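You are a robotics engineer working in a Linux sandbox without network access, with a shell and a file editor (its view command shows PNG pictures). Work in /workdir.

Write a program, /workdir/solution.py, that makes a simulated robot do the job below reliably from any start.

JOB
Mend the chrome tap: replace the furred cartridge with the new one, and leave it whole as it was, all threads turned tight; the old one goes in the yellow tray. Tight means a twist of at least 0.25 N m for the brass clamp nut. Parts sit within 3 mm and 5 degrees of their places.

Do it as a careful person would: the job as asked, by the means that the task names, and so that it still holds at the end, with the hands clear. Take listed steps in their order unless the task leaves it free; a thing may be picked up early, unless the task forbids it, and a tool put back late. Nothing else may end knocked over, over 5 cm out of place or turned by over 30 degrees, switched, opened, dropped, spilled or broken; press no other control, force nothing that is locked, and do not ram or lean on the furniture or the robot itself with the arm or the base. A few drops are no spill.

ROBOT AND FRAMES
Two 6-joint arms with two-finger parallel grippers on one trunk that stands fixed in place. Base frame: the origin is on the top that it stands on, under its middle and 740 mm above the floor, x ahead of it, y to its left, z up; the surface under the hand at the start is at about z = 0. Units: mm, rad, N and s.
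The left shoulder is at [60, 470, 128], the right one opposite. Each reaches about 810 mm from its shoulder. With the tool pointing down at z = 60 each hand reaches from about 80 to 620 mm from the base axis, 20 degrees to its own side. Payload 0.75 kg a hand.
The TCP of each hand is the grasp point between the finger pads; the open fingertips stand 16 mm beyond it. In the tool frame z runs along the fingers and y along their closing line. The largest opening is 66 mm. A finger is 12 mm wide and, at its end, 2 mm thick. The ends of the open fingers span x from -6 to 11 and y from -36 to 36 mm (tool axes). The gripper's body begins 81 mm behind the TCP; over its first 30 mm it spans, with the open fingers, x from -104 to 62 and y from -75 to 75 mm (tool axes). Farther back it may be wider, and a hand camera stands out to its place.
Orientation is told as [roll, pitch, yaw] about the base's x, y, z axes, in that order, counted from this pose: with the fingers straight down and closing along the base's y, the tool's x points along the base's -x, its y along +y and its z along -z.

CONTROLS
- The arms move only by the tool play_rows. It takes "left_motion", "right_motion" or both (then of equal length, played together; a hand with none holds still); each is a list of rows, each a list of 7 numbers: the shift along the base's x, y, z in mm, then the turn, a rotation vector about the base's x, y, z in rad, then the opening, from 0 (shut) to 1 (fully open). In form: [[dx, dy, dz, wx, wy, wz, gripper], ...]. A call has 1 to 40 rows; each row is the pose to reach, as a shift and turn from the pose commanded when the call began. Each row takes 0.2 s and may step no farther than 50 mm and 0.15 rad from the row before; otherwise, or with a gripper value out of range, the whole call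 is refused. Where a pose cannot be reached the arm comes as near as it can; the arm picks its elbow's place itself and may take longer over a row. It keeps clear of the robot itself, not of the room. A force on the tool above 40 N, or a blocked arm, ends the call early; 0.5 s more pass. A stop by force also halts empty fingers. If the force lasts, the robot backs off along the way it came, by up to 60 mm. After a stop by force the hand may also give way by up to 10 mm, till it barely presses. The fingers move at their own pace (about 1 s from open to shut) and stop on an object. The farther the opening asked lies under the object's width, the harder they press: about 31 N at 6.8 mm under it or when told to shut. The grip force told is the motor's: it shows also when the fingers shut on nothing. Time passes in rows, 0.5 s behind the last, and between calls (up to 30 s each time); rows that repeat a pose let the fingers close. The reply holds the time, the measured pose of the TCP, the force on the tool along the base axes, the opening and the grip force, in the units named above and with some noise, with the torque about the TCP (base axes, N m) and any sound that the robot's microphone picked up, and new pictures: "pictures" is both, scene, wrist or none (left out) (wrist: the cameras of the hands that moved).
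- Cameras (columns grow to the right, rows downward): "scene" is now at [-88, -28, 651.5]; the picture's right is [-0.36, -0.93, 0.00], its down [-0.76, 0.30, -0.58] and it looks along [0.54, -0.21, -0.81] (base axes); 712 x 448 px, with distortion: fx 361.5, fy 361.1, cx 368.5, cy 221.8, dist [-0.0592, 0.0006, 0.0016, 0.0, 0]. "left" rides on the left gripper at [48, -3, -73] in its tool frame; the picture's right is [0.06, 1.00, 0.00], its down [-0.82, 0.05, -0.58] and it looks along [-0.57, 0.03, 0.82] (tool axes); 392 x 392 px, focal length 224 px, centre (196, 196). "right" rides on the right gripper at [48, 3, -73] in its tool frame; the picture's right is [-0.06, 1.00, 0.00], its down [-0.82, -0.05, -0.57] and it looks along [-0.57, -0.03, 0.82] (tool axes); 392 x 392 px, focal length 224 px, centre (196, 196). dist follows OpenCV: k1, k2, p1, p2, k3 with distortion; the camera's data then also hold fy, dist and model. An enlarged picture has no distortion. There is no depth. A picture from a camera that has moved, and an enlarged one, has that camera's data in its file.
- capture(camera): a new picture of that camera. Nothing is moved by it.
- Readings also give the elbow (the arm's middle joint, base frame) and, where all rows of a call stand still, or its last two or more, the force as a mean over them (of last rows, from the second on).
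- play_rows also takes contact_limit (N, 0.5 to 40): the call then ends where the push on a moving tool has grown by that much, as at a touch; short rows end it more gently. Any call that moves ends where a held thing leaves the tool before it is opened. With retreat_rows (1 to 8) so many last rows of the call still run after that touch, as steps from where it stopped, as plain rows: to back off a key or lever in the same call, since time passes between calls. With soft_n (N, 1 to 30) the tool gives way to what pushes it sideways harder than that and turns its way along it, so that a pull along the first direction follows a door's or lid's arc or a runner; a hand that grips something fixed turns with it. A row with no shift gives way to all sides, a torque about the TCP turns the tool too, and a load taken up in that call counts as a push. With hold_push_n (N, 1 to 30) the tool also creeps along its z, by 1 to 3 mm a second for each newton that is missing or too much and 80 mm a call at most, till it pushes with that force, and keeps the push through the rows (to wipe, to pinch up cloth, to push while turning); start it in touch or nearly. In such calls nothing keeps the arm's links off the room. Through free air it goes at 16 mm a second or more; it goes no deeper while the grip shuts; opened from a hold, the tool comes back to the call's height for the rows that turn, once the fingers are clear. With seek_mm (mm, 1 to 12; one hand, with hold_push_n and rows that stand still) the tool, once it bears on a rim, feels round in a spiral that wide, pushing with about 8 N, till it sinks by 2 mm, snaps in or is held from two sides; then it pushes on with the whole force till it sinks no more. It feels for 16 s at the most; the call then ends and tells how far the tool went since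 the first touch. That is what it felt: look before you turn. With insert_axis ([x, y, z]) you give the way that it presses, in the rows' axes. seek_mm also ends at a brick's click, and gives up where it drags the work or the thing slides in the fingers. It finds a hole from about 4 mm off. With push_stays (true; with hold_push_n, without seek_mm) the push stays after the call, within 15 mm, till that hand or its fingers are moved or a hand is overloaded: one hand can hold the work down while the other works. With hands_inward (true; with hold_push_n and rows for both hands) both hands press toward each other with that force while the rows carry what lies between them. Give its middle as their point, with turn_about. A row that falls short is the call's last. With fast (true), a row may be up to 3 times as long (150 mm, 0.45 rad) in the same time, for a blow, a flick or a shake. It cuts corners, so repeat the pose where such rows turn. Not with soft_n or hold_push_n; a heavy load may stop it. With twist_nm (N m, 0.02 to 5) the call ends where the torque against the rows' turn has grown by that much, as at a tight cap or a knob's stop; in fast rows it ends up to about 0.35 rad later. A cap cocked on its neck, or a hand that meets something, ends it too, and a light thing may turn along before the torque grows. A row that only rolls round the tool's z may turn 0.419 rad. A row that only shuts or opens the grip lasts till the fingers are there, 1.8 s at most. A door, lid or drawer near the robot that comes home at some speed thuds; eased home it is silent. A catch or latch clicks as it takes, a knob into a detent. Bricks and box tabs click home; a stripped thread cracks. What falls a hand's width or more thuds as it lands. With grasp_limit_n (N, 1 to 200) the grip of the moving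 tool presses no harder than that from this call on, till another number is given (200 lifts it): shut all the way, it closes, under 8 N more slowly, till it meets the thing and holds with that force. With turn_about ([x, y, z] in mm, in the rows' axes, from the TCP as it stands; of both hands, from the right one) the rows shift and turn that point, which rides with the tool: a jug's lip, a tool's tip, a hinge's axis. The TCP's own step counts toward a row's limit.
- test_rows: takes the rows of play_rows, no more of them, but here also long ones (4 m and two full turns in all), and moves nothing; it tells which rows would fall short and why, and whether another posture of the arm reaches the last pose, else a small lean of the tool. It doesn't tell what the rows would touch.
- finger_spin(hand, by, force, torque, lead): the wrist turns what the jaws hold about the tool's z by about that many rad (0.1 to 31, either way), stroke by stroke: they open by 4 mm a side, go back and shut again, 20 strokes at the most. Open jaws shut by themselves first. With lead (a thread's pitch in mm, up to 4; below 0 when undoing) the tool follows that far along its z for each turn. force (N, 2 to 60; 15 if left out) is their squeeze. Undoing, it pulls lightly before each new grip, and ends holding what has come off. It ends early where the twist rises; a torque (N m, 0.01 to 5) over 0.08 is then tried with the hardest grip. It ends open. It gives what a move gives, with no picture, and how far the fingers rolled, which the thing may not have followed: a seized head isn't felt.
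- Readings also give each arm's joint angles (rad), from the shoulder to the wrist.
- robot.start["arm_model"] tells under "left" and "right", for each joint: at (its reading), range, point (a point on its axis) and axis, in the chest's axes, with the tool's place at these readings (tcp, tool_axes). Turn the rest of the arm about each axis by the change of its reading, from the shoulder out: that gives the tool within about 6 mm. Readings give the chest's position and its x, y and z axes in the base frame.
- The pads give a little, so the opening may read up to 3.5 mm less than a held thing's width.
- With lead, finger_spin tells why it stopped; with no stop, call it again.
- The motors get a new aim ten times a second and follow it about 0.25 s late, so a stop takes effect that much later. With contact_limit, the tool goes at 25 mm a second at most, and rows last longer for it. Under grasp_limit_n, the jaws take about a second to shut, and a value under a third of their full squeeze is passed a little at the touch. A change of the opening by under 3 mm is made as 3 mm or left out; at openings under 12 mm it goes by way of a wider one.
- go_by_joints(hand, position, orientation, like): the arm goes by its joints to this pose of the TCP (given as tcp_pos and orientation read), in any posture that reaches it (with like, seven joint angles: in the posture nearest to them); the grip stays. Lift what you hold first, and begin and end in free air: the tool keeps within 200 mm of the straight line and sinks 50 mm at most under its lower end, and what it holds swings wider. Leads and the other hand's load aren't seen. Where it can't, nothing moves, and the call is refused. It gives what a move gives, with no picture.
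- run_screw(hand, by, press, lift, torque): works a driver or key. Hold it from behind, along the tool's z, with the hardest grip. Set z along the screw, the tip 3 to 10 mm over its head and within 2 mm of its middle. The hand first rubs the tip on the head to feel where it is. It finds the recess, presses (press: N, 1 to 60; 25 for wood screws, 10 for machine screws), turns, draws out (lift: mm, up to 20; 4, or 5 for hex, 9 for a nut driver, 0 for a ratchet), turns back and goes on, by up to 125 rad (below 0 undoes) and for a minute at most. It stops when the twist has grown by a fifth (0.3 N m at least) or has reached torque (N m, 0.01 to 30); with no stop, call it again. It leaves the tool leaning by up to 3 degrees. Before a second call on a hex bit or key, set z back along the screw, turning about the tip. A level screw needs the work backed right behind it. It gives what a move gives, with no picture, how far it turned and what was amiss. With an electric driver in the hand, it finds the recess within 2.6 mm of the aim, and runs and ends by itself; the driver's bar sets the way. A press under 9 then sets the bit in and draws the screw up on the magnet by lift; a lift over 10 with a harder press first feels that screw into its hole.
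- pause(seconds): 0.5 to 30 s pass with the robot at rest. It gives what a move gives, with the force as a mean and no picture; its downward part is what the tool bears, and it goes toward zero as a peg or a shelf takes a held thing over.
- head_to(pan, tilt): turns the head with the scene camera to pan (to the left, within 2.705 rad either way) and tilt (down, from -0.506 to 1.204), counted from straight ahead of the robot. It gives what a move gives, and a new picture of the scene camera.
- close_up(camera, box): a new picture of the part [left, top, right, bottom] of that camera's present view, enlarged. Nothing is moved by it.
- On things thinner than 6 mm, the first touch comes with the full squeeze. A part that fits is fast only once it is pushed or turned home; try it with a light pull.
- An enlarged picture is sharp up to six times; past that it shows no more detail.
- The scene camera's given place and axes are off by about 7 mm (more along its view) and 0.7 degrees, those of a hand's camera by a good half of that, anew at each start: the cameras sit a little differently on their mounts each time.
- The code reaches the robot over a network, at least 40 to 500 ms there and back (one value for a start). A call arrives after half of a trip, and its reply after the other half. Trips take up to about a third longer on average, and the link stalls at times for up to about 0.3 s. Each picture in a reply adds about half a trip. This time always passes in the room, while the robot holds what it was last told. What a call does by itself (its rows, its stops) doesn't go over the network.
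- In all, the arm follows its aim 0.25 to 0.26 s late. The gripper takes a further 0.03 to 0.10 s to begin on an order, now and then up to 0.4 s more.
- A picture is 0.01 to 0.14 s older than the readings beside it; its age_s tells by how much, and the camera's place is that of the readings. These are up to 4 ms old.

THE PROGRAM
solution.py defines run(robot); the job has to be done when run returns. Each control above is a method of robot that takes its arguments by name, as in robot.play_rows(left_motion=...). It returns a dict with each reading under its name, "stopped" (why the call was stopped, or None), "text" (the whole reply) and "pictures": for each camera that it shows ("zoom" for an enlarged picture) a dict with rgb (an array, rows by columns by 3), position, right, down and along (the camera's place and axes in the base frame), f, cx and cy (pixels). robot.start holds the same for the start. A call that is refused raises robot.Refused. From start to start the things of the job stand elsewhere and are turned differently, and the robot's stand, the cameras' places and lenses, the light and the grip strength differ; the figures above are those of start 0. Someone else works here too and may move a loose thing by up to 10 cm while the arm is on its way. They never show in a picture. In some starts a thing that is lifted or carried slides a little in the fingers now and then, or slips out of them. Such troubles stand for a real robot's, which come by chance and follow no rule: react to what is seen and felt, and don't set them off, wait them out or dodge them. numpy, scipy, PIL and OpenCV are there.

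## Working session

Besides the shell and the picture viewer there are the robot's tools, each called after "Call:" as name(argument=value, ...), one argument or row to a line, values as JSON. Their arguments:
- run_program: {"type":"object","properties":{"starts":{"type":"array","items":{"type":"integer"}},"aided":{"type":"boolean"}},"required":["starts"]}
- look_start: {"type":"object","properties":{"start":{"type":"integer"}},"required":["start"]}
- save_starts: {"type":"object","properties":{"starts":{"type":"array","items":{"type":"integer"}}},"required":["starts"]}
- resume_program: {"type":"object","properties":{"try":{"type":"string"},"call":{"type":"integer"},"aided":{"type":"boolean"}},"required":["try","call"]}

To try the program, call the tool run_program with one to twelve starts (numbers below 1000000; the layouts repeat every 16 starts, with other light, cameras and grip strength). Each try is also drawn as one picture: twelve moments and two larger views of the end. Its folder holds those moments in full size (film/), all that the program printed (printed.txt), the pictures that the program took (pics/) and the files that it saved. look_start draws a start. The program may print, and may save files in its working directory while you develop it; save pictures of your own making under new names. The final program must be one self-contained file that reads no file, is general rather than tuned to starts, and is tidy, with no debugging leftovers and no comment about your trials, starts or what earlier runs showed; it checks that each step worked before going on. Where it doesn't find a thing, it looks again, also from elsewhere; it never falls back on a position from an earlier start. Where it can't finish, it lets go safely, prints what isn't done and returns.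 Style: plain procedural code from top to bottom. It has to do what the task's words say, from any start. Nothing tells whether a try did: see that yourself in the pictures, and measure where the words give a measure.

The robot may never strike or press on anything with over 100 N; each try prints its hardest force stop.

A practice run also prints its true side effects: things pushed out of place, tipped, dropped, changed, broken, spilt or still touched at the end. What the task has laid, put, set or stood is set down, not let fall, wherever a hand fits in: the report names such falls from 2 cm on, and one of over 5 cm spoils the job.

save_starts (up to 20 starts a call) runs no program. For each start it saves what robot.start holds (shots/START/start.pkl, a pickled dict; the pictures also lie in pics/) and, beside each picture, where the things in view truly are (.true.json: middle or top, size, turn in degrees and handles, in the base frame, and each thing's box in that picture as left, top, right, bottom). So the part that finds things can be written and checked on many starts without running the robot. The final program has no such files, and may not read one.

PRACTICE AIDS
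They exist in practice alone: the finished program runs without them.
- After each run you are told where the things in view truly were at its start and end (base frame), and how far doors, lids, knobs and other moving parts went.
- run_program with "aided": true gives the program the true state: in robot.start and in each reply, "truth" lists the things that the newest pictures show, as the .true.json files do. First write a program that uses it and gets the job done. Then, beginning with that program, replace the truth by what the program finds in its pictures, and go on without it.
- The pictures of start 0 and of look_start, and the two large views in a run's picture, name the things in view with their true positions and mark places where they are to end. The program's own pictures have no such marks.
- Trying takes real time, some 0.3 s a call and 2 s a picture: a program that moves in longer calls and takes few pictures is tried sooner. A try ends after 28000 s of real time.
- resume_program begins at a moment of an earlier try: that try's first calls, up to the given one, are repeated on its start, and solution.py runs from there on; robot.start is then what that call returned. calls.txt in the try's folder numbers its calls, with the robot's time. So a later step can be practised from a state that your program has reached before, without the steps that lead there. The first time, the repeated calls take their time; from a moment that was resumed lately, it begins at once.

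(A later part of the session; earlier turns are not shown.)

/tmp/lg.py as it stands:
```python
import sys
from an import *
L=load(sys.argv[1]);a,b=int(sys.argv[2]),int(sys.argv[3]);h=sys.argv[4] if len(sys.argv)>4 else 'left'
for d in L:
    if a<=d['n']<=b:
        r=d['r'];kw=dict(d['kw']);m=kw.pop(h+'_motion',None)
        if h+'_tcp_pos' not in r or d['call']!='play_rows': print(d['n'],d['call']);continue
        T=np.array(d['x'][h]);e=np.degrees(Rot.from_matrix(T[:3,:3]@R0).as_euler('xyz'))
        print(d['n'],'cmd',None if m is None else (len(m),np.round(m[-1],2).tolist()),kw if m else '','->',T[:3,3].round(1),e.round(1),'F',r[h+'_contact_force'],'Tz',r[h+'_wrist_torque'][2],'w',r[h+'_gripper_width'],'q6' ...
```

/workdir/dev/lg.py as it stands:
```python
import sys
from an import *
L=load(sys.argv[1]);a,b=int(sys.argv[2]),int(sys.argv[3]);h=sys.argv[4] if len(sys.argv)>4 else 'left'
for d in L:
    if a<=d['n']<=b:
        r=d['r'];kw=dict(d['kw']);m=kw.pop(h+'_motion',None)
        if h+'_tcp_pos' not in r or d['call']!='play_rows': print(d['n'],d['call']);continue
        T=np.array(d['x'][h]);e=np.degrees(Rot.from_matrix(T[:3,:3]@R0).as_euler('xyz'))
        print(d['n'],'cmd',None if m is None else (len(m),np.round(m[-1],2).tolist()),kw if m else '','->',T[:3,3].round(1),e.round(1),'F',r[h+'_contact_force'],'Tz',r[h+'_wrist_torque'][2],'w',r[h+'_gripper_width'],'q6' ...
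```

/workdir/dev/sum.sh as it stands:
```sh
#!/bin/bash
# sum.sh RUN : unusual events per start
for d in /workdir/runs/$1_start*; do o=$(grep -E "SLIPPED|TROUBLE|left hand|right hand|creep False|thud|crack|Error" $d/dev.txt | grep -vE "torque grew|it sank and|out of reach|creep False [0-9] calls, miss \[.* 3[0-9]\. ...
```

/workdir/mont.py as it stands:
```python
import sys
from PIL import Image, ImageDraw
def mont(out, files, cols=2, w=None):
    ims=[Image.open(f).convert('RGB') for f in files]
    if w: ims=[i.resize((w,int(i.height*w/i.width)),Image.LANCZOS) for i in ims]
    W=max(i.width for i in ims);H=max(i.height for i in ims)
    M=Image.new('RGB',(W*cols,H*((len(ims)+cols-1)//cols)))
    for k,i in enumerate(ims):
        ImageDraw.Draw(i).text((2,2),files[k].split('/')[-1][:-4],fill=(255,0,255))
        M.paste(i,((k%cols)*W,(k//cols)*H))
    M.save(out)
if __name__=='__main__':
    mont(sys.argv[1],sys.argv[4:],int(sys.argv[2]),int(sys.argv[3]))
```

Call:
run_program(
  starts=[1013,1014,1018,1023],
  aided=true,
)

```text
start 1013: the program ran to its end; ended at 731 s after 631 calls; force stops 0; side effects: none; picture: runs/058_start1013/film.png
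truly, at the start (base frame, mm): new cartridge middle [370.0, -169.0, 49.0], turned -136.0 degrees; chrome shroud middle [290.0, -10.0, 120.0], turned -90.0 degrees; chrome tap lever middle [257.0, -10.0, 152.0], turned -90.0 degrees; yellow tray top [150.0, -225.0, 13.0], turned -90.0 degrees; mixer tap body middle [244.0, -10.0, 62.0], turned -90.0 degrees; plumbing job board middle [250.0, -10.0, 14.0], turned -90.0 degrees; yellow tray middle [150.0, -225.0, 24.0], turned -90.0 degrees; tap leaflet middle [520.0, -10.0, 133.0], turned -90.0 degrees
truly, at the end (base frame, mm): new cartridge middle [290.0, -9.0, 118.0], turned -89.0 degrees; chrome shroud middle [290.0, -9.0, 120.0], turned -91.0 degrees; chrome tap lever middle [257.0, -8.0, 152.0], turned -91.0 degrees; furred cartridge middle [151.0, -234.0, 26.0], turned 19.0 degrees; yellow tray top [150.0, -225.0, 13.0], turned -90.0 degrees; yellow tray middle [150.0, -225.0, 24.0], turned -90.0 degrees; mixer tap body middle [243.0, -9.0, 62.0], turned -90.0 degrees; plumbing job board middle [250.0, -10.0, 14.0], turned -90.0 degrees; tap leaflet middle [520.0, -10.0, 133.0], turned -90.0 degrees
The tap has its new cartridge and is whole again; the old one is in the tray.

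start 1014: the program ran to its end; ended at 796 s after 623 calls; force stops 0; side effects: none; picture: runs/058_start1014/film.png
truly, at the start (base frame, mm): new cartridge middle [453.0, -109.0, 49.0], turned -140.0 degrees; chrome shroud middle [390.0, 40.0, 120.0], turned -90.0 degrees; chrome tap lever middle [357.0, 40.0, 152.0], turned -90.0 degrees; yellow tray top [250.0, -175.0, 13.0], turned -90.0 degrees; yellow tray middle [250.0, -175.0, 24.0], turned -90.0 degrees; mixer tap body middle [344.0, 40.0, 62.0], turned -90.0 degrees; plumbing job board middle [350.0, 40.0, 14.0], turned -90.0 degrees; tap leaflet middle [620.0, 40.0, 133.0], turned -90.0 degrees
truly, at the end (base frame, mm): chrome shroud middle [389.0, 41.0, 120.0], turned -88.0 degrees; chrome tap lever middle [356.0, 41.0, 152.0], turned -90.0 degrees; furred cartridge middle [250.0, -182.0, 26.0], turned 22.0 degrees; yellow tray top [250.0, -175.0, 13.0], turned -90.0 degrees; yellow tray middle [250.0, -175.0, 24.0], turned -90.0 degrees; mixer tap body middle [343.0, 41.0, 62.0], turned -90.0 degrees; plumbing job board middle [350.0, 40.0, 14.0], turned -90.0 degrees; tap leaflet middle [620.0, 40.0, 133.0], turned -90.0 degrees
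The tap has its new cartridge and is whole again; the old one is in the tray.

start 1018: the program ran to its end; ended at 812 s after 630 calls; force stops 0; side effects: none; picture: runs/058_start1018/film.png
truly, at the start (base frame, mm): new cartridge middle [364.0, -102.0, 49.0], turned 15.0 degrees; chrome shroud middle [390.0, 40.0, 120.0], turned -90.0 degrees; chrome tap lever middle [357.0, 40.0, 152.0], turned -90.0 degrees; yellow tray top [250.0, -175.0, 13.0], turned -90.0 degrees; yellow tray middle [250.0, -175.0, 24.0], turned -90.0 degrees; mixer tap body middle [344.0, 40.0, 62.0], turned -90.0 degrees; plumbing job board middle [350.0, 40.0, 14.0], turned -90.0 degrees; tap leaflet middle [620.0, 40.0, 133.0], turned -90.0 degrees
truly, at the end (base frame, mm): new cartridge middle [389.0, 42.0, 118.0], turned 90.0 degrees; chrome shroud middle [389.0, 41.0, 120.0], turned -88.0 degrees; chrome tap lever middle [356.0, 41.0, 152.0], turned -90.0 degrees; furred cartridge middle [254.0, -180.0, 26.0], turned 18.0 degrees; yellow tray top [250.0, -175.0, 13.0], turned -90.0 degrees; yellow tray middle [250.0, -175.0, 24.0], turned -90.0 degrees; mixer tap body middle [343.0, 41.0, 62.0], turned -90.0 degrees; plumbing job board middle [350.0, 40.0, 14.0], turned -90.0 degrees; tap leaflet middle [620.0, 40.0, 133.0], turned -90.0 degrees
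The tap has its new cartridge and is whole again; the old one is in the tray.

start 1023: the program ran to its end; ended at 993 s after 665 calls; force stops 0; side effects: none; picture: runs/058_start1023/film.png
truly, at the start (base frame, mm): new cartridge middle [367.0, -124.0, 49.0], turned -20.0 degrees; chrome shroud middle [390.0, 40.0, 120.0], turned -90.0 degrees; chrome tap lever middle [357.0, 40.0, 152.0], turned -90.0 degrees; yellow tray top [250.0, -175.0, 13.0], turned -90.0 degrees; yellow tray middle [250.0, -175.0, 24.0], turned -90.0 degrees; mixer tap body middle [344.0, 40.0, 62.0], turned -90.0 degrees; plumbing job board middle [350.0, 40.0, 14.0], turned -90.0 degrees; tap leaflet middle [623.0, 23.0, 133.0], turned -90.0 degrees
truly, at the end (base frame, mm): new cartridge middle [388.0, 41.0, 118.0], turned -91.0 degrees; brass clamp nut middle [389.0, 41.0, 119.0], turned -113.0 degrees; chrome shroud middle [389.0, 41.0, 120.0], turned -89.0 degrees; chrome tap lever middle [348.0, 149.0, 36.0], turned 130.0 degrees; furred cartridge middle [254.0, -183.0, 26.0], turned 20.0 degrees; yellow tray top [250.0, -175.0, 13.0], turned -90.0 degrees; yellow tray middle [250.0, -175.0, 24.0], turned -90.0 degrees; mixer tap body middle [343.0, 41.0, 62.0], turned -90.0 degrees; plumbing job board middle [350.0, 40.0, 14.0], turned -90.0 degrees
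Setback: the lever slipped out of the fingers.
Stopped: the lever was not found. Not done: put the lever back.
```

```bash
cd /workdir; dev/sum.sh 058; grep -n -A40 "SLIPPED" runs/058_start1023/dev.txt | cut -c1-170 | head -70; ls runs/058_start1023/*.pkl | tail -4
```

```text
-- 1023
76 !! stopped in row 5 (left hand): the held thing left the tool; the commanded pose is now the measured one
77 !! SLIPPED the lever slipped out of the fingers
365   creep False 14 calls, miss [-0.8 -1.1 -7.8] Fz 9.6
661 !! TROUBLE the lever was not found
13:77 !! SLIPPED the lever slipped out of the fingers
14-78 == find left lever
15-82   fit lever (30, 30, 0) [-13.1 132.2  35. ] lean [0. 0.] yaw 0 seen 0.42 | T  [348, 148, 36] y135 t163
16-82   fit lever (2, 2, 0) [-15.6 133.   35. ] lean [0. 0.] yaw 160 seen 0.49 | T  [348, 148, 36] y135 t163
17-85   spots lever [[-20.0, 126.0], [128.0, 160.0], [32.0, 64.0], [-58.0, -66.0]]
18-89   fit lever (30, 30, 0) [-23. 134.  35.] lean [ 0. -0.] yaw -0 seen 0.62 | T  [348, 148, 36] y135 t163
19-89   fit lever (2, 2, 0) [-23.3 131.3  35. ] lean [ 0. -0.] yaw 26 seen 0.54 | T  [348, 148, 36] y135 t163
20-92   fit lever (30, 30, 0) [143.5 174.9  35. ] lean [-0.  0.] yaw 0 seen 0.40 | T  [348, 148, 36] y135 t163
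21-92   fit lever (2, 2, 0) [140.4 174.   35. ] lean [ 0. -0.] yaw 15 seen 0.38 | T  [348, 148, 36] y135 t163
22-96   fit lever (30, 30, 0) [58.6 71.3 35. ] lean [0. 0.] yaw -0 seen 0.64 | T  [348, 148, 36] y135 t163
23-96   fit lever (2, 2, 0) [54.6 70.2 35. ] lean [0. 0.] yaw 61 seen 0.61 | T  [348, 148, 36] y135 t163
24-100   fit lever (30, 30, 0) [-44.3 -67.6  35. ] lean [0. 0.] yaw -0 seen 0.52 | T  [348, 148, 36] y135 t163
25-100   fit lever (2, 2, 0) [-47.4 -69.8  35. ] lean [0. 0.] yaw 20 seen 0.64 | T  [348, 148, 36] y135 t163
26-104   spots lever [[-16.0, 132.0], [40.0, 76.0], [104.0, -376.0], [78.0, -292.0]]
27-108   fit lever (30, 30, 0) [-22.4 133.2  35. ] lean [ 0. -0.] yaw -0 seen 0.46 | T  [348, 148, 36] y135 t163
28-108   fit lever (2, 2, 0) [-22.5 132.1  35. ] lean [ 0. -0.] yaw 9 seen 0.51 | T  [348, 148, 36] y135 t163
29-112   fit lever (30, 30, 0) [38.3 54.7 35. ] lean [-0. -0.] yaw -0 seen 0.55 | T  [348, 148, 36] y135 t163
30-112   fit lever (2, 2, 0) [40.6 53.4 35. ] lean [-0. -0.] yaw 145 seen 0.55 | T  [348, 148, 36] y135 t163
31-120   spots lever [[-14.0, 132.0], [26.0, 208.0], [-144.0, 38.0], [-2.0, -62.0]]
32-124   fit lever (30, 30, 0) [-22.3 132.5  35. ] lean [ 0. -0.] yaw 0 seen 0.51 | T  [348, 148, 36] y135 t163
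33-124   fit lever (2, 2, 0) [-22.3 132.2  35. ] lean [ 0. -0.] yaw 7 seen 0.54 | T  [348, 148, 36] y135 t163
34-127   fit lever (30, 30, 0) [  6.3 180.6  35. ] lean [0. 0.] yaw 0 seen 0.21 | T  [348, 148, 36] y135 t163
35-127   fit lever (2, 2, 0) [  5.3 181.1  35. ] lean [-0.  0.] yaw 129 seen 0.27 | T  [348, 148, 36] y135 t163
36-131   fit lever (30, 30, 0) [-119.1   12.5   35. ] lean [ 0. -0.] yaw 0 seen 0.34 | T  [348, 148, 36] y135 t163
37-131   fit lever (2, 2, 0) [-118.9   15.4   35. ] lean [-0.  0.] yaw 7 seen 0.38 | T  [348, 148, 36] y135 t163
38-135   fit lever (30, 30, 0) [ 27.9 -72.5  35. ] lean [-0.  0.] yaw 0 seen 0.57 | T  [348, 148, 36] y135 t163
39-135   fit lever (2, 2, 0) [ 28.2 -72.5  35. ] lean [-0.  0.] yaw 9 seen 0.68 | T  [348, 148, 36] y135 t163
40-135   tint 0.45
41-135 == strip shroud
42-139   fit shroud (3, 3, 0) [  0.8  -0.1 139. ] lean [ 0. -0.] yaw -0 seen 0.86 | T  [390, 40, 120] y-90 t0
43-149 grip shroud p [  4.6  -2.6 124.9] o [ -0.1  -7.9 -35. ] F [-1.9, 0.9, 0.1] Tz -0.02 w 48.7 q6 0.39
44-151   creep False 2 calls, miss [ 0.2 -0.4 31.9] Fz -14.8
45-152 !! heard: pop
46-158   fit shroud (10, 2, 10) [  0.1  -0.5 207.4] lean [-1.2  1.5] yaw -35 seen 0.90 | T  [389, 40, 188] y-90 t2
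47-158   held [  2.9   0.1 -14.9] yaw -35.4
48-158 == set_down shroud
49-164   fit shroud (10, 2, 10) [-98.  237.7  67.8] lean [ 0.2 -0.1] yaw -35 seen 0.90 | T  [290, 278, 49] y-90 t0
50-164   held [  2.9   0.1 -14.9] yaw -35.2
51-170   creep True 6 calls, miss [-0.4 -0.3  0.1] Fz 4.7
52-173 == strip nut
53-177   fit nut (3, 3, 0) [  0.8  -0.1 133. ] lean [-0.  0.] yaw 0 seen 0.86 | T  [389, 41, 119] y-90 t0
runs/058_start1023/state_608.pkl
runs/058_start1023/state_661.pkl
runs/058_start1023/state_75.pkl
runs/058_start1023/state_78.pkl
```

View /workdir/runs/058_start1023/film.png

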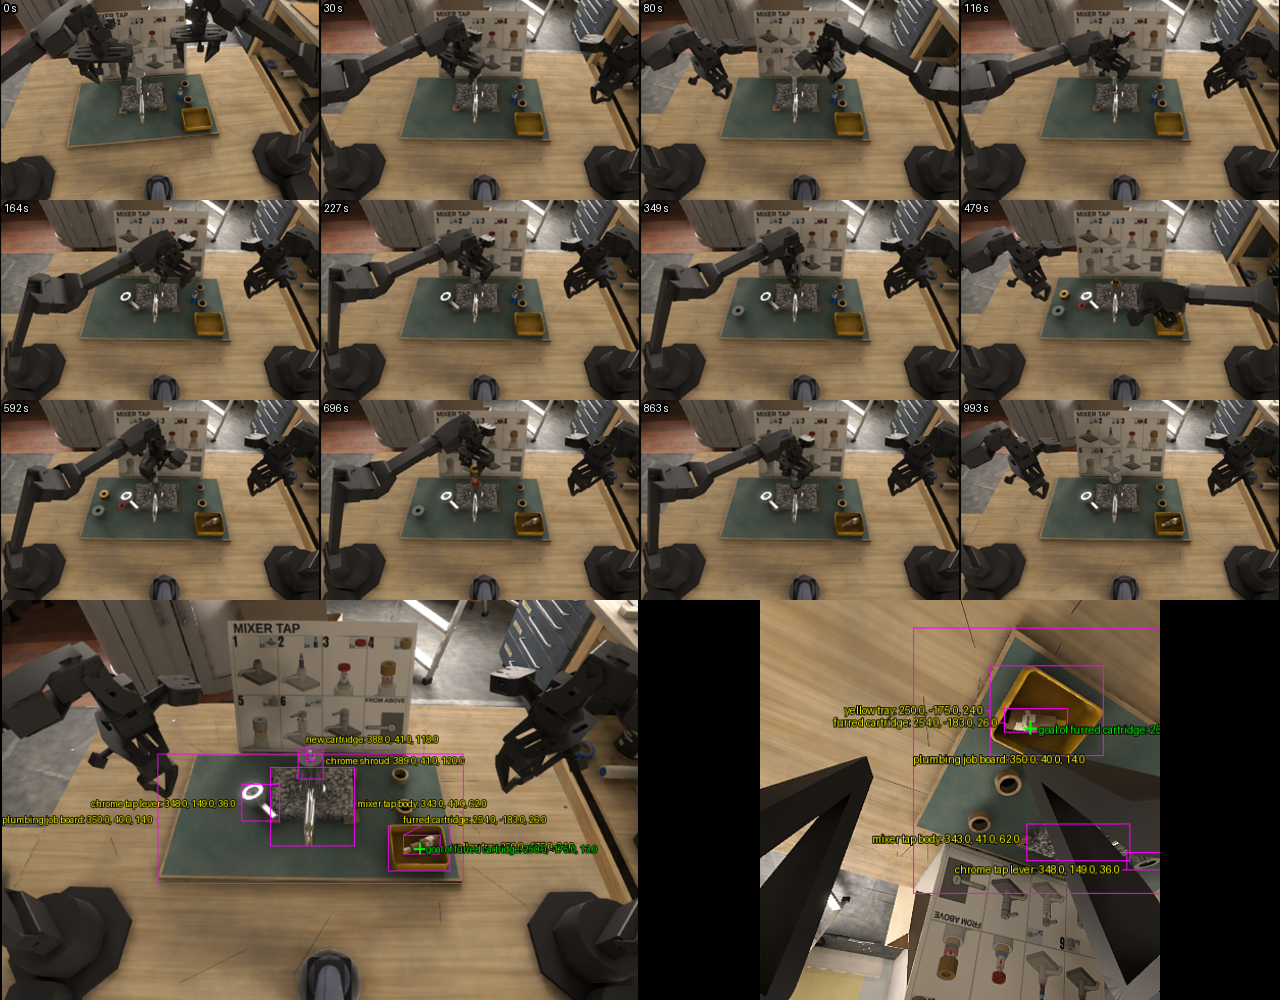

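```bash
cd /workdir; head -13 runs/058_start1023/dev.txt | cut -c1-170; python3 dev/lg.py 058_start1023 66 78 2>&1 | cut -c1-200; for r in 058_start1013 058_start1014 058_start1018; do grep -A6 "grip lever" runs/$r/dev.txt | head -7 | cut -c1-150; done; grep -l "slipped out" runs/*/dev.txt; P=runs/058_start1023; ls $P/p0[67]*; python3 mont.py chk.png 4 345 $P/p06[0-9]_zoom.png $P/p07[0-9]_zoom.png $P/p082_zoom.png $P/p085_zoom.png $P/p089_zoom.png $P/p108_zoom.png
```

```text
9 fingers [-0.105 -1.162  1.793 -0.008 -0.002 -0.006] 0.93
39 fingers [ 5.073 -0.018  0.286 -0.005  0.009  0.008] 0.9
58 == strip lever
62   fit lever (3, 3, 0) [  1.   -0.2 165. ] lean [-0.  0.] yaw 0 seen 0.93 | T  [357, 40, 152] y-90 t0
70 grip lever p [  4.4  -3.1 162.1] o [  0.2 -19.7 -35.1] F [-2.6, 3.8, 1.7] Tz -0.12 w 46.7 q6 0.43
71 !! heard: pop
73   fit lever (10, 2, 10) [ -3.2  -1.1 197.6] lean [-2.9  1.4] yaw 0 seen 0.83 | T  [355, 37, 183] y-90 t2
73   held [ 3.9  0.3 -4.8] yaw 0.0
75   fit lever (10, 2, 10) [ -3.   -1.2 198.3] lean [-3.1  1.5] yaw -0 seen 0.86 | T  [355, 37, 184] y-90 t2
75   held [ 3.9  0.4 -4.7] yaw -0.1
75 == set_down lever
76 !! stopped in row 5 (left hand): the held thing left the tool; the commanded pose is now the measured one
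77 !! SLIPPED the lever slipped out of the fingers
66 cmd (1, [2.27, 0.13, -3.7, 0.0, 0.01, 0.0, 1.0]) {} -> [  4.8  -1.1 165.2] [ -0.4 -20.2 -34.6] F [-1.6, 0.8, -0.7] Tz -0.01 w 65.8 q6 0.436 
67 cmd (1, [-0.71, -1.32, -2.5, 0.01, -0.0, -0.0, 1.0]) {} -> [  5.   -0.1 165.6] [ -0.1 -20.2 -34.9] F [-3.5, 4.2, -2.0] Tz -0.01 w 65.8 q6 0.431 
68 cmd (1, [-0.87, -2.41, -2.89, 0.0, 0.0, -0.0, 1.0]) {} -> [  4.2  -0.7 165.1] [  0.1 -20.2 -35.2] F [-4.1, 8.0, -0.7] Tz 0.0 w 65.8 q6 0.431 
69 cmd (1, [-0.07, -1.73, -1.75, 0.0, 0.0, 0.0, 1.0]) {} -> [  4.2  -3.2 162.2] [  0.2 -19.8 -35.3] F [-7.5, 11.4, -3.7] Tz -0.03 w 65.8 q6 0.433 
70 cmd (1, [0.0, 0.0, 0.0, 0.0, 0.0, 0.0, 0.0]) {} -> [  4.4  -3.1 162.1] [  0.2 -19.7 -35.1] F [-2.6, 3.8, 1.7] Tz -0.12 w 46.7 q6 0.433 
71 cmd (1, [0.0, 0.0, 45.0, 0.0, 0.0, 0.0, 0.0]) {'fast': False} -> [  3.3  -5.2 192.3] [  0.9 -18.7 -35.1] F [0.8, 1.3, -4.8] Tz -0.01 w 46.7 q6 0.426 
72 pause
73 close_up
74 pause
75 close_up
76 cmd (5, [-31.07, 41.48, 25.9, 0.01, 0.01, 0.0, 0.0]) {} -> [-25.2  33.  224.9] [  0.8 -19.2 -35.3] F [3.0, -4.6, 3.9] Tz 0.04 w 0.0 q6 0.426 stopped in row 5 (left hand): the held thing left the to
77 cmd (3, [-3.75, 74.11, -32.16, 0.01, 0.05, 0.0, 0.0]) {} -> [-28.4 105.8 187.7] [ -0.3 -15.9 -35. ] F [8.5, -9.6, 3.0] Tz 0.01 w 0.0 q6 0.316 
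78 cmd (1, [0.0, 0.0, 0.0, 0.0, 0.0, 0.0, 1.0]) {} -> [-28.7 106.1 187.4] [ -0.7 -16.  -34.8] F [4.6, -7.0, -0.2] Tz 0.01 w 66.1 q6 0.312 
69 grip lever p [  4.2  -2.6 162. ] o [  0.1 -19.8 -35.2] F [-4.1, 10.3, -0.2] Tz -0.05 w 46.9 q6 0.62
70 !! heard: pop
72   fit lever (10, 2, 10) [  2.2  -1.4 198. ] lean [-2.4  1.7] yaw -1 seen 0.87 | T  [259, -12, 185] y-89 t1
72   held [ 2.5  0.3 -3.5] yaw -1.3
74   fit lever (10, 2, 10) [  3.4  -2.2 198.1] lean [-3.7  2.6] yaw -1 seen 0.81 | T  [259, -12, 186] y-89 t1
74   held [ 1.6  0.3 -2. ] yaw -1.2
74 == set_down lever
69 grip lever p [  3.4  -2.1 163.9] o [ -0.2 -20.  -34.8] F [-6.3, 8.8, -0.5] Tz 0.01 w 47.0 q6 0.38
70 !! heard: pop
72   fit lever (10, 2, 10) [  1.4   0.2 193.3] lean [-3.   1.9] yaw 0 seen 0.88 | T  [358, 40, 179] y-89 t3
72   held [ 3.6  0.2 -1.3] yaw 0.1
74   fit lever (10, 2, 10) [  1.7   0.  193.5] lean [-3.4  2.6] yaw -0 seen 0.80 | T  [358, 40, 179] y-89 t3
74   held [ 3.2  0.3 -0.5] yaw -0.3
74 == set_down lever
67 grip lever p [  3.2  -2.2 164.1] o [ -0.1 -20.2 -35. ] F [-0.4, -0.1, 0.9] Tz 0.08 w 46.9 q6 0.33
68 !! heard: pop
70   fit lever (10, 2, 10) [  0.7   0.2 202.5] lean [-2.1  1.4] yaw -1 seen 0.85 | T  [358, 40, 187] y-89 t1
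70   held [ 2.7  0.1 -3.3] yaw -0.5
72   fit lever (10, 2, 10) [  1.6  -0.2 202. ] lean [-3.3  2.6] yaw -2 seen 0.81 | T  [358, 40, 188] y-89 t1
72   held [ 2.   0.2 -1.8] yaw -1.7
72 == set_down lever
runs/035_start101/dev.txt
runs/035_start106/dev.txt
runs/040_start129/dev.txt
runs/040_start134/dev.txt
runs/046_start143/dev.txt
runs/049_start148/dev.txt
runs/049_start152/dev.txt
runs/055_start165/dev.txt
runs/058_start1023/dev.txt
runs/058_start1023/p062_zoom.png
runs/058_start1023/p073_zoom.png
runs/058_start1023/p075_zoom.png
```

View /workdir/chk.png

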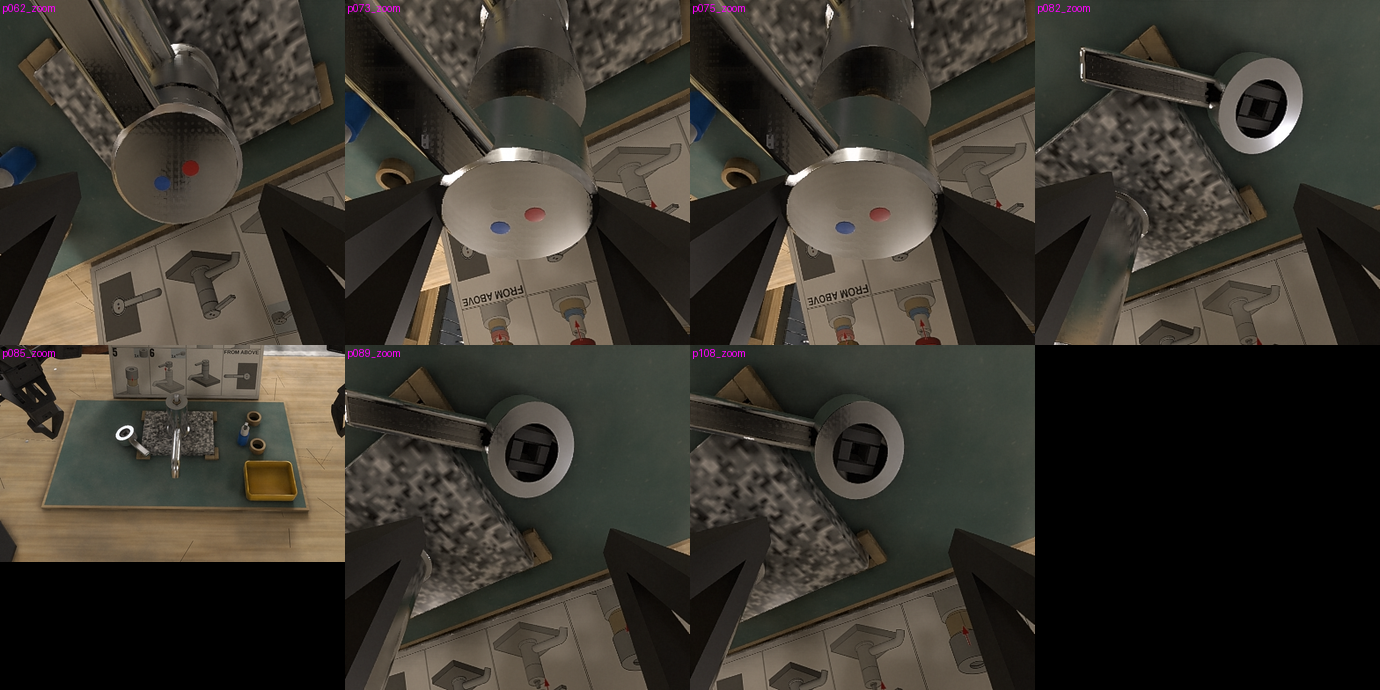

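```bash
cd /workdir; for f in $(grep -l "slipped out" runs/*/dev.txt); do echo "-- $f"; grep -B3 -A4 "slipped out" $f | grep -E "==|SLIPPED|fit" | cut -c1-140; done; grep -H Setback runs/05[67]*/printed.txt | cut -c6-
```

```text
-- runs/035_start101/dev.txt
659 == put_on lever
660 !! SLIPPED the lever slipped out of the fingers
664 == strip lever
668   fit lever (3, 3, 8.4) [ -2.7   2.3 173.7] lean [-0.  0.] yaw 6 seen 0.41 | T  [189, 166, 22] y-67 t0
671   fit lever (3, 3, 8.4) [ -2.7   3.7 163.6] lean [-0.  0.] yaw -6 seen 0.56 | T  [189, 166, 22] y-67 t0
674   fit lever (3, 3, 8.4) [ -1.1  -1.1 180. ] lean [ 0. -0.] yaw -10 seen 0.43 | T  [189, 166, 22] y-67 t0
-- runs/035_start106/dev.txt
557 == put_on lever
558 !! SLIPPED the lever slipped out of the fingers
562 == strip lever
566   fit lever (3, 3, 8.4) [  4.3  -2.8 176.8] lean [0. 0.] yaw 1 seen 0.47 | T  [291, 219, 22] y-74 t0
569   fit lever (3, 3, 8.4) [ -3.1   2.3 160.6] lean [ 0. -0.] yaw 1 seen 0.54 | T  [291, 219, 22] y-74 t0
572   fit lever (3, 3, 8.4) [ -3.6   0.4 169.7] lean [-0. -0.] yaw 14 seen 0.50 | T  [291, 219, 22] y-74 t0
-- runs/040_start129/dev.txt
387 == put_on nut
388 !! SLIPPED the nut slipped out of the fingers
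390 == strip nut
390 == find left nut
394   fit nut (30, 30, 0) [-38.1 129.9  36. ] lean [ 0. -0.] yaw -0 seen 1.00 | T  [350, 171, 23] y-107 t0
-- runs/040_start134/dev.txt
390   fit nut (10, 10, 0) [-48.7 148.6  36. ] lean [ 0. -0.] yaw -0 seen 1.00 | T  [340, 188, 23] y-115 t0
396 !! SLIPPED the nut slipped out of the fingers
402 == strip nut
402 == find left nut
406   fit nut (30, 30, 0) [-46.7 148.7  36. ] lean [ 0. -0.] yaw -0 seen 1.00 | T  [342, 188, 23] y-118 t0
-- runs/046_start143/dev.txt
174 !! SLIPPED the nut slipped out of the fingers
180   fit nut (0.7, 0.7, 8.4) [  1.3  -0.3 135.7] lean [-0.  0.] yaw -0 seen 0.90 | T  [389, 41, 124] y18 t0
469 !! SLIPPED the nut slipped out of the fingers
475 == strip nut
475 == find left nut
479   fit nut (30, 30, 0) [-50.  152.8  36. ] lean [ 0. -0.] yaw 0 seen 1.00 | T  [338, 192, 23] y105 t0
-- runs/049_start148/dev.txt
62   fit lever (3, 3, 0) [  1.3  -0.  165. ] lean [0. 0.] yaw -0 seen 0.89 | T  [357, 40, 152] y-90 t0
71 !! SLIPPED the lever slipped out of the fingers
76   fit lever (0.7, 0.7, 8.4) [  1.5  -0.2 164.7] lean [0. 0.] yaw -1 seen 0.92 | T  [358, 40, 152] y-90 t0
86   fit lever (10, 2, 10) [  0.6  -0.4 208.7] lean [-3.4  2. ] yaw -0 seen 0.88 | T  [359, 38, 194] y-89 t2
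-- runs/049_start152/dev.txt
561 !! SLIPPED the lever slipped out of the fingers
567 == strip lever
567 == find left lever
571   fit lever (30, 30, 0) [-90.9 232.6  35. ] lean [ 0. -0.] yaw 0 seen 0.88 | T  [265, 270, 22] y-85 t0
571   fit lever (2, 2, 0) [-90.9 232.6  35. ] lean [ 0. -0.] yaw 5 seen 0.88 | T  [265, 270, 22] y-85 t0
-- runs/055_start165/dev.txt
434 !! SLIPPED the nut slipped out of the fingers
440 == strip nut
440 == find left nut
444   fit nut (30, 30, 0) [-49.  151.4  36. ] lean [ 0. -0.] yaw 0 seen 1.00 | T  [240, 142, 23] y-111 t0
678 !! SLIPPED the lever slipped out of the fingers
684 == strip lever
684 == find left lever
688   fit lever (30, 30, 0) [-90.4 228.   35. ] lean [ 0. -0.] yaw 0 seen 0.78 | T  [166, 216, 22] y-85 t0
688   fit lever (2, 2, 0) [-90.4 228.   35. ] lean [ 0. -0.] yaw 5 seen 0.80 | T  [166, 216, 22] y-85 t0
-- runs/058_start1023/dev.txt
75 == set_down lever
77 !! SLIPPED the lever slipped out of the fingers
78 == find left lever
82   fit lever (30, 30, 0) [-13.1 132.2  35. ] lean [0. 0.] yaw 0 seen 0.42 | T  [348, 148, 36] y135 t163
82   fit lever (2, 2, 0) [-15.6 133.   35. ] lean [0. 0.] yaw 160 seen 0.49 | T  [348, 148, 36] y135 t163
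057_start1013/printed.txt:Setback: the nut slipped out of the fingers.
057_start1020/printed.txt:Setback: the nut slipped out of the fingers.
057_start1020/printed.txt:Setback: the nut slipped out of the fingers.
057_start1023/printed.txt:Setback: the fingers missed the old cartridge.
```

```bash
cd /workdir; python3 - <<'E'
import json,pickle,numpy as np
np.set_printoptions(precision=2,suppress=True,linewidth=200)
d=json.loads(open('runs/058_start1023/log.jsonl').readline())['r']
for h in('left','right'):
    print(h,{k:np.array(v) for k,v in d['arm_model'][h].items() if k in('range','at','point','axis','tcp')})
print([t for t in (d['truth']['things'] if isinstance(d['truth'],dict) else d['truth']) if 'lever' in t['name'] or 'cartr' in t['name']])
E
python3 mont.py chk.png 2 690 runs/058_start1023/film/02*.png runs/058_start1023/film/07*.png
```

```text
left {'at': array([1.05, 0.23, 0.  , 1.06, 0.  , 1.87, 1.04]), 'range': array([[-3.05,  3.05],
       [-1.82,  1.22],
       [ 0.  ,  0.  ],
       [ 0.03,  3.11],
       [-3.05,  3.05],
       [-1.83,  2.2 ],
       [-3.05,  3.05]]), 'point': array([[ 60. , 470. , -48. ],
       [ 60. , 470. ,   0. ],
       [ 60. , 470. ,   0. ],
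       [123.4, 360.2, 278.4],
       [219.4, 193.8, 334. ],
       [267.4, 110.6, 361.9],
       [266.6, 112. , 257.1]]), 'axis': array([[ 0.  ,  0.  , -1.  ],
       [ 0.87,  0.5 ,  0.  ],
       [ 0.  ,  0.  ,  0.  ],
       [ 0.87,  0.5 ,  0.  ],
       [-0.48,  0.83, -0.28],
       [ 0.87,  0.5 , -0.  ],
       [ 0.01, -0.01,  1.  ]]), 'tcp': array([265.9, 113.2, 162.2])}
right {'at': array([0.89, 0.23, 0.  , 1.06, 0.  , 1.87, 0.88]), 'range': array([[-3.05,  3.05],
       [-1.82,  1.22],
       [ 0.  ,  0.  ],
       [ 0.03,  3.11],
       [-3.05,  3.05],
       [-1.83,  2.2 ],
       [-3.05,  3.05]]), 'point': array([[  60. , -470. ,  -48. ],
       [  60. , -470. ,    0. ],
       [  60. , -470. ,    0. ],
       [ 139.5, -371.7,  278.5],
       [ 260.4, -222.3,  334. ],
       [ 320.8, -147.6,  361.7],
       [ 319.8, -148.6,  257. ]]), 'axis': array([[ 0.  ,  0.  ,  1.  ],
       [-0.78,  0.63,  0.  ],
       [ 0.  ,  0.  ,  0.  ],
       [-0.78,  0.63,  0.  ],
       [ 0.6 ,  0.75,  0.28],
       [-0.78,  0.63,  0.  ],
       [-0.01, -0.01, -1.  ]]), 'tcp': array([ 318.9, -149.5,  162. ])}
[{'name': 'new cartridge', 'centre': [367.0, -124.0, 49.0], 'size': [25.0, 25.0, 80.0], 'yaw': -20.0, 'tilt': 0, 'foot_top_z': [9.0, 89.0]}, {'name': 'chrome tap lever', 'centre': [357.0, 40.0, 152.0], 'size': [48.0, 114.0, 26.0], 'yaw': -90.0, 'tilt': 0, 'foot_top_z': [139.0, 165.0]}]
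```

View /workdir/chk.png

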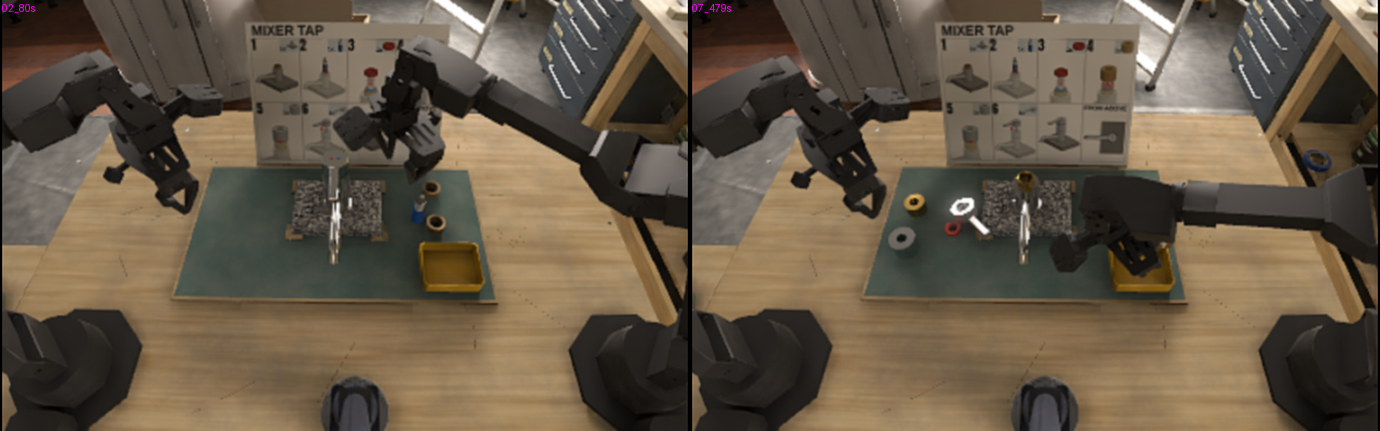

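```bash
cd /workdir
cat dev/lab.py | head -50; cat dev/t50.py | head -30; for r in 058_start1013 058_start1018 058_start1014 058_start1023; do echo -- $r; sed -n '/== turn_home/,/== refit ring/p' runs/$r/dev.txt | cut -c1-130; done
```

```text
from an import *
import pickle,glob,os
for f in ('head','vis','edge','core','shapes','parts','steps'):
    if os.path.exists('/workdir/dev/%s.py'%f): exec(open('/workdir/dev/%s.py'%f).read())
def state(run):
    return pickle.load(open(sorted(glob.glob('/workdir/runs/%s/state_*.pkl'%run))[0],'rb'))
def shot(L,n,slab=None,hand='left'):
    d=[d for d in L if d['n']==n][0];p=rgb(list(d['r']['pics'].values())[0])
    p['tool']=np.array(d['x'][hand]);p['mount']=np.array(d['x'][hand+'_mount']);p['T']=p['tool']@p['mount'];p['width']=d['r'].get(hand+'_gripper_width')
    if slab:
        v=locate(slab,p,p['T'],False)
        if v and v['sigma']<.4: p['T']=v['T'];p['tool']=v['T']@inv(p['mount']);p['sigma']=v['sigma']
    return p
def overlay(p,pts,scale=2,col=(0,255,0),img=None):
    im=cv2.resize(p['rgb'][:,:,::-1],None,fx=scale,fy=scale,interpolation=cv2.INTER_CUBIC) if img is None else img
    for q in pts:
        if np.all(np.abs(q)<5000): cv2.circle(im,tuple(np.round(((q+.5)*scale-.5)*16).astype(int).tolist()),16,col,-1,cv2.LINE_AA,4)
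    return im
def sheet(ims,cols,w=None,out='/workdir/pics/a.png'):
    if w: ims=[cv2.resize(i,(w,int(i.shape[0]*w/i.shape[1])),interpolation=cv2.INTER_AREA) for i in ims]
    H=max(i.shape[0] for i in ims);W=max(i.shape[1] for i in ims);M=np.zeros((H*((len(ims)+cols-1)//cols),W*cols,3),np.uint8)
    for k,i in enumerate(ims): M[k//cols*H:k//cols*H+i.shape[0],k%cols*W:k%cols*W+i.shape[1]]=i
    cv2.imwrite(out,M)
import sys,glob,json
exec(open('/workdir/dev/final.py').read())
def load(f):
    j=json.load(open(f[:-4]+'.json')); j=j.get('camera',j) if isinstance(j.get('camera'),dict) else j
    j['rgb']=cv2.imread(f)[:,:,::-1].copy(); return j
def cases(run):
    for d in sorted(glob.glob('/workdir/runs/%s_start*'%run)):
        fs=sorted(glob.glob(d+'/pics/*.png'))
        ov=[f for f in fs if f.endswith('_scene.png')]
        over_=load([f for f in ov if int(f.split('/')[-1][:3])>0][0])
        xy,turn=find_slab(over_); base=inv(upright(xy,0,np.degrees(turn)))
        wide=[]
        for f in fs:
            if 'zoom' in f and int(f.split('/')[-1][:3])>150:
                j=json.load(open(f[:-4]+'.json'))
                if j['position'][2]>550: wide.append(f)
        pics=[load(f) for f in wide]
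        for p in pics: p['T']=base@told_pose(p)
        yield d,pics
HOME=dict(lever=(-95,235),shroud=(0,235),nut=(-50,150),ring=(35,145))
if __name__=='__main__':
    for run in sys.argv[1:]:
        for d,pics in cases(run):
            out=[]
            for name,xy in HOME.items():
                sp=colour_spots(pics[0],name); pl,sc=colour_match(pics[0],name)
                rank=[i for i,s in enumerate(sp) if np.linalg.norm(s-xy)<25]
                out.append('%s %s %.2f'%(name[0],rank[0] if rank else 'X',sc[np.linalg.norm(pl-xy,axis=2)<22].max()))
            print(d[-4:],' '.join(out),end=' | ')
        print()
-- 058_start1013
314 == turn_home
320   fit stem (4, 4, 3) [  1.8  -0.7 147.2] lean [ 0.5 -0.6] yaw 61 seen 0.78 | T new [291, -10, 122] y-117 t2 fur [151, -234, 26
320   stem yaw 150.9
329 roll 0.51 p [  3.   -0.4 139.3] o [ 0.8  0.4 -6.1] F [1.1, -4.4, 1.2] Tz -0.01 w 16.6 q6 1.01
330 push 5  p [  2.9  -0.5 138.3] o [ 0.4  0.2 -6. ] F [1.2, -2.6, 5.5] Tz -0.05 w 16.6 q6 1.01
339   fit stem (4, 4, 3) [  1.3  -0.2 141.4] lean [ 0.7 -0.5] yaw 1 seen 0.85 | T new [290, -9, 118] y-89 t0 fur [151, -234, 26] y
339   stem yaw 1.0
340 == refit ring
-- 058_start1018
316 == turn_home
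322   fit stem (4, 4, 3) [  0.1  -0.9 147.4] lean [ 0.5 -0.5] yaw 22 seen 0.82 | T new [388, 41, 122] y22 t0 fur [254, -180, 26] y
322   stem yaw 111.9
329 roll 1.19 p [  4.    0.7 142.7] o [ 0.2 -0.2 32.6] F [10.4, -13.8, 0.9] Tz 0.03 w 16.6 q6 1.44
330 push 5  p [  3.4   1.7 139.8] o [-0.8 -0.3 32.7] F [9.5, -12.7, 9.1] Tz -0.01 w 16.6 q6 1.44
340   fit stem (4, 4, 3) [  0.5  -1.4 146.3] lean [ 1.5 -1.9] yaw 16 seen 0.76 | T new [389, 41, 118] y90 t0 fur [254, -180, 26] y
340   stem yaw 15.8
349 roll -0.28 p [  3.5  -3.1 147. ] o [  0.   -0.2 -50.3] F [0.1, -1.9, -3.7] Tz 0.01 w 16.6 q6 -0.01
350 push 5  p [  3.5  -3.5 147.1] o [  0.1  -1.  -50.5] F [10.4, -13.9, 8.9] Tz 0.0 w 16.6 q6 -0.01
359   fit stem (4, 4, 3) [  0.6  -1.  144.5] lean [ 0.5 -0.5] yaw 90 seen 0.82 | T new [389, 41, 118] y91 t0 fur [254, -180, 26] y
359   stem yaw -179.7
360 == refit ring
-- 058_start1014
314 == turn_home
320   fit stem (4, 4, 3) [  1.9   0.3 145.3] lean [ 0.7 -0.4] yaw 56 seen 0.83 | T new [389, 42, 122] y-124 t0 fur [250, -182, 26]
320   stem yaw 146.4
327 roll 0.59 p [  5.2  -0.7 144.3] o [ 0.1 -0.2 -1.8] F [15.2, -19.3, 3.4] Tz -0.03 w 16.6 q6 0.88
328 push 5  p [  4.6   0.  143.9] o [-0.7 -0.8 -1.5] F [10.4, -13.0, 9.1] Tz 0.03 w 16.6 q6 0.89
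338   fit stem (4, 4, 3) [ -0.7   1.  150.1] lean [-0.7  0.4] yaw -2 seen 0.71 | T new [389, 41, 118] y-91 t0 fur [250, -182, 26] 
338   stem yaw -2.2
346 roll 0.04 p [  4.4  -2.8 148.5] o [ -0.3  -0.5 -33. ] F [13.2, -16.4, 7.0] Tz -0.08 w 16.6 q6 0.34
347 push 5  p [  4.5  -2.5 148.5] o [ -0.6  -1.2 -32.8] F [8.1, -10.9, 11.4] Tz -0.03 w 16.6 q6 0.34
355   fit stem (4, 4, 3) [  1.2  -0.3 143.1] lean [ 0.5 -0.4] yaw 1 seen 0.82 | T new [389, 41, 118] y-89 t0 fur [250, -182, 26] y
355   stem yaw 1.2
356 == refit ring
-- 058_start1023
374 == turn_home
380   fit stem (4, 4, 3) [  0.1  -0.4 148.2] lean [ 0.2 -0.2] yaw 80 seen 0.77 | T new [389, 41, 122] y-10 t0 fur [254, -183, 26] 
380   stem yaw 80.5
389 roll -1.40 p [ -0.9  -3.9 145.6] o [   0.5   -0.  -115.5] F [14.8, -21.3, 4.3] Tz -0.01 w 16.5 q6 -1.02
390 push 5  p [ -1.4  -3.2 141.9] o [   1.5   -0.3 -115.7] F [10.4, -15.1, 9.3] Tz 0.02 w 16.5 q6 -1.03
399   fit stem (4, 4, 3) [  1.1  -0.1 141.6] lean [ 0.9 -0.6] yaw -1 seen 0.82 | T new [389, 41, 118] y-91 t0 fur [254, -183, 26] 
399   stem yaw -0.9
400 == refit ring
```

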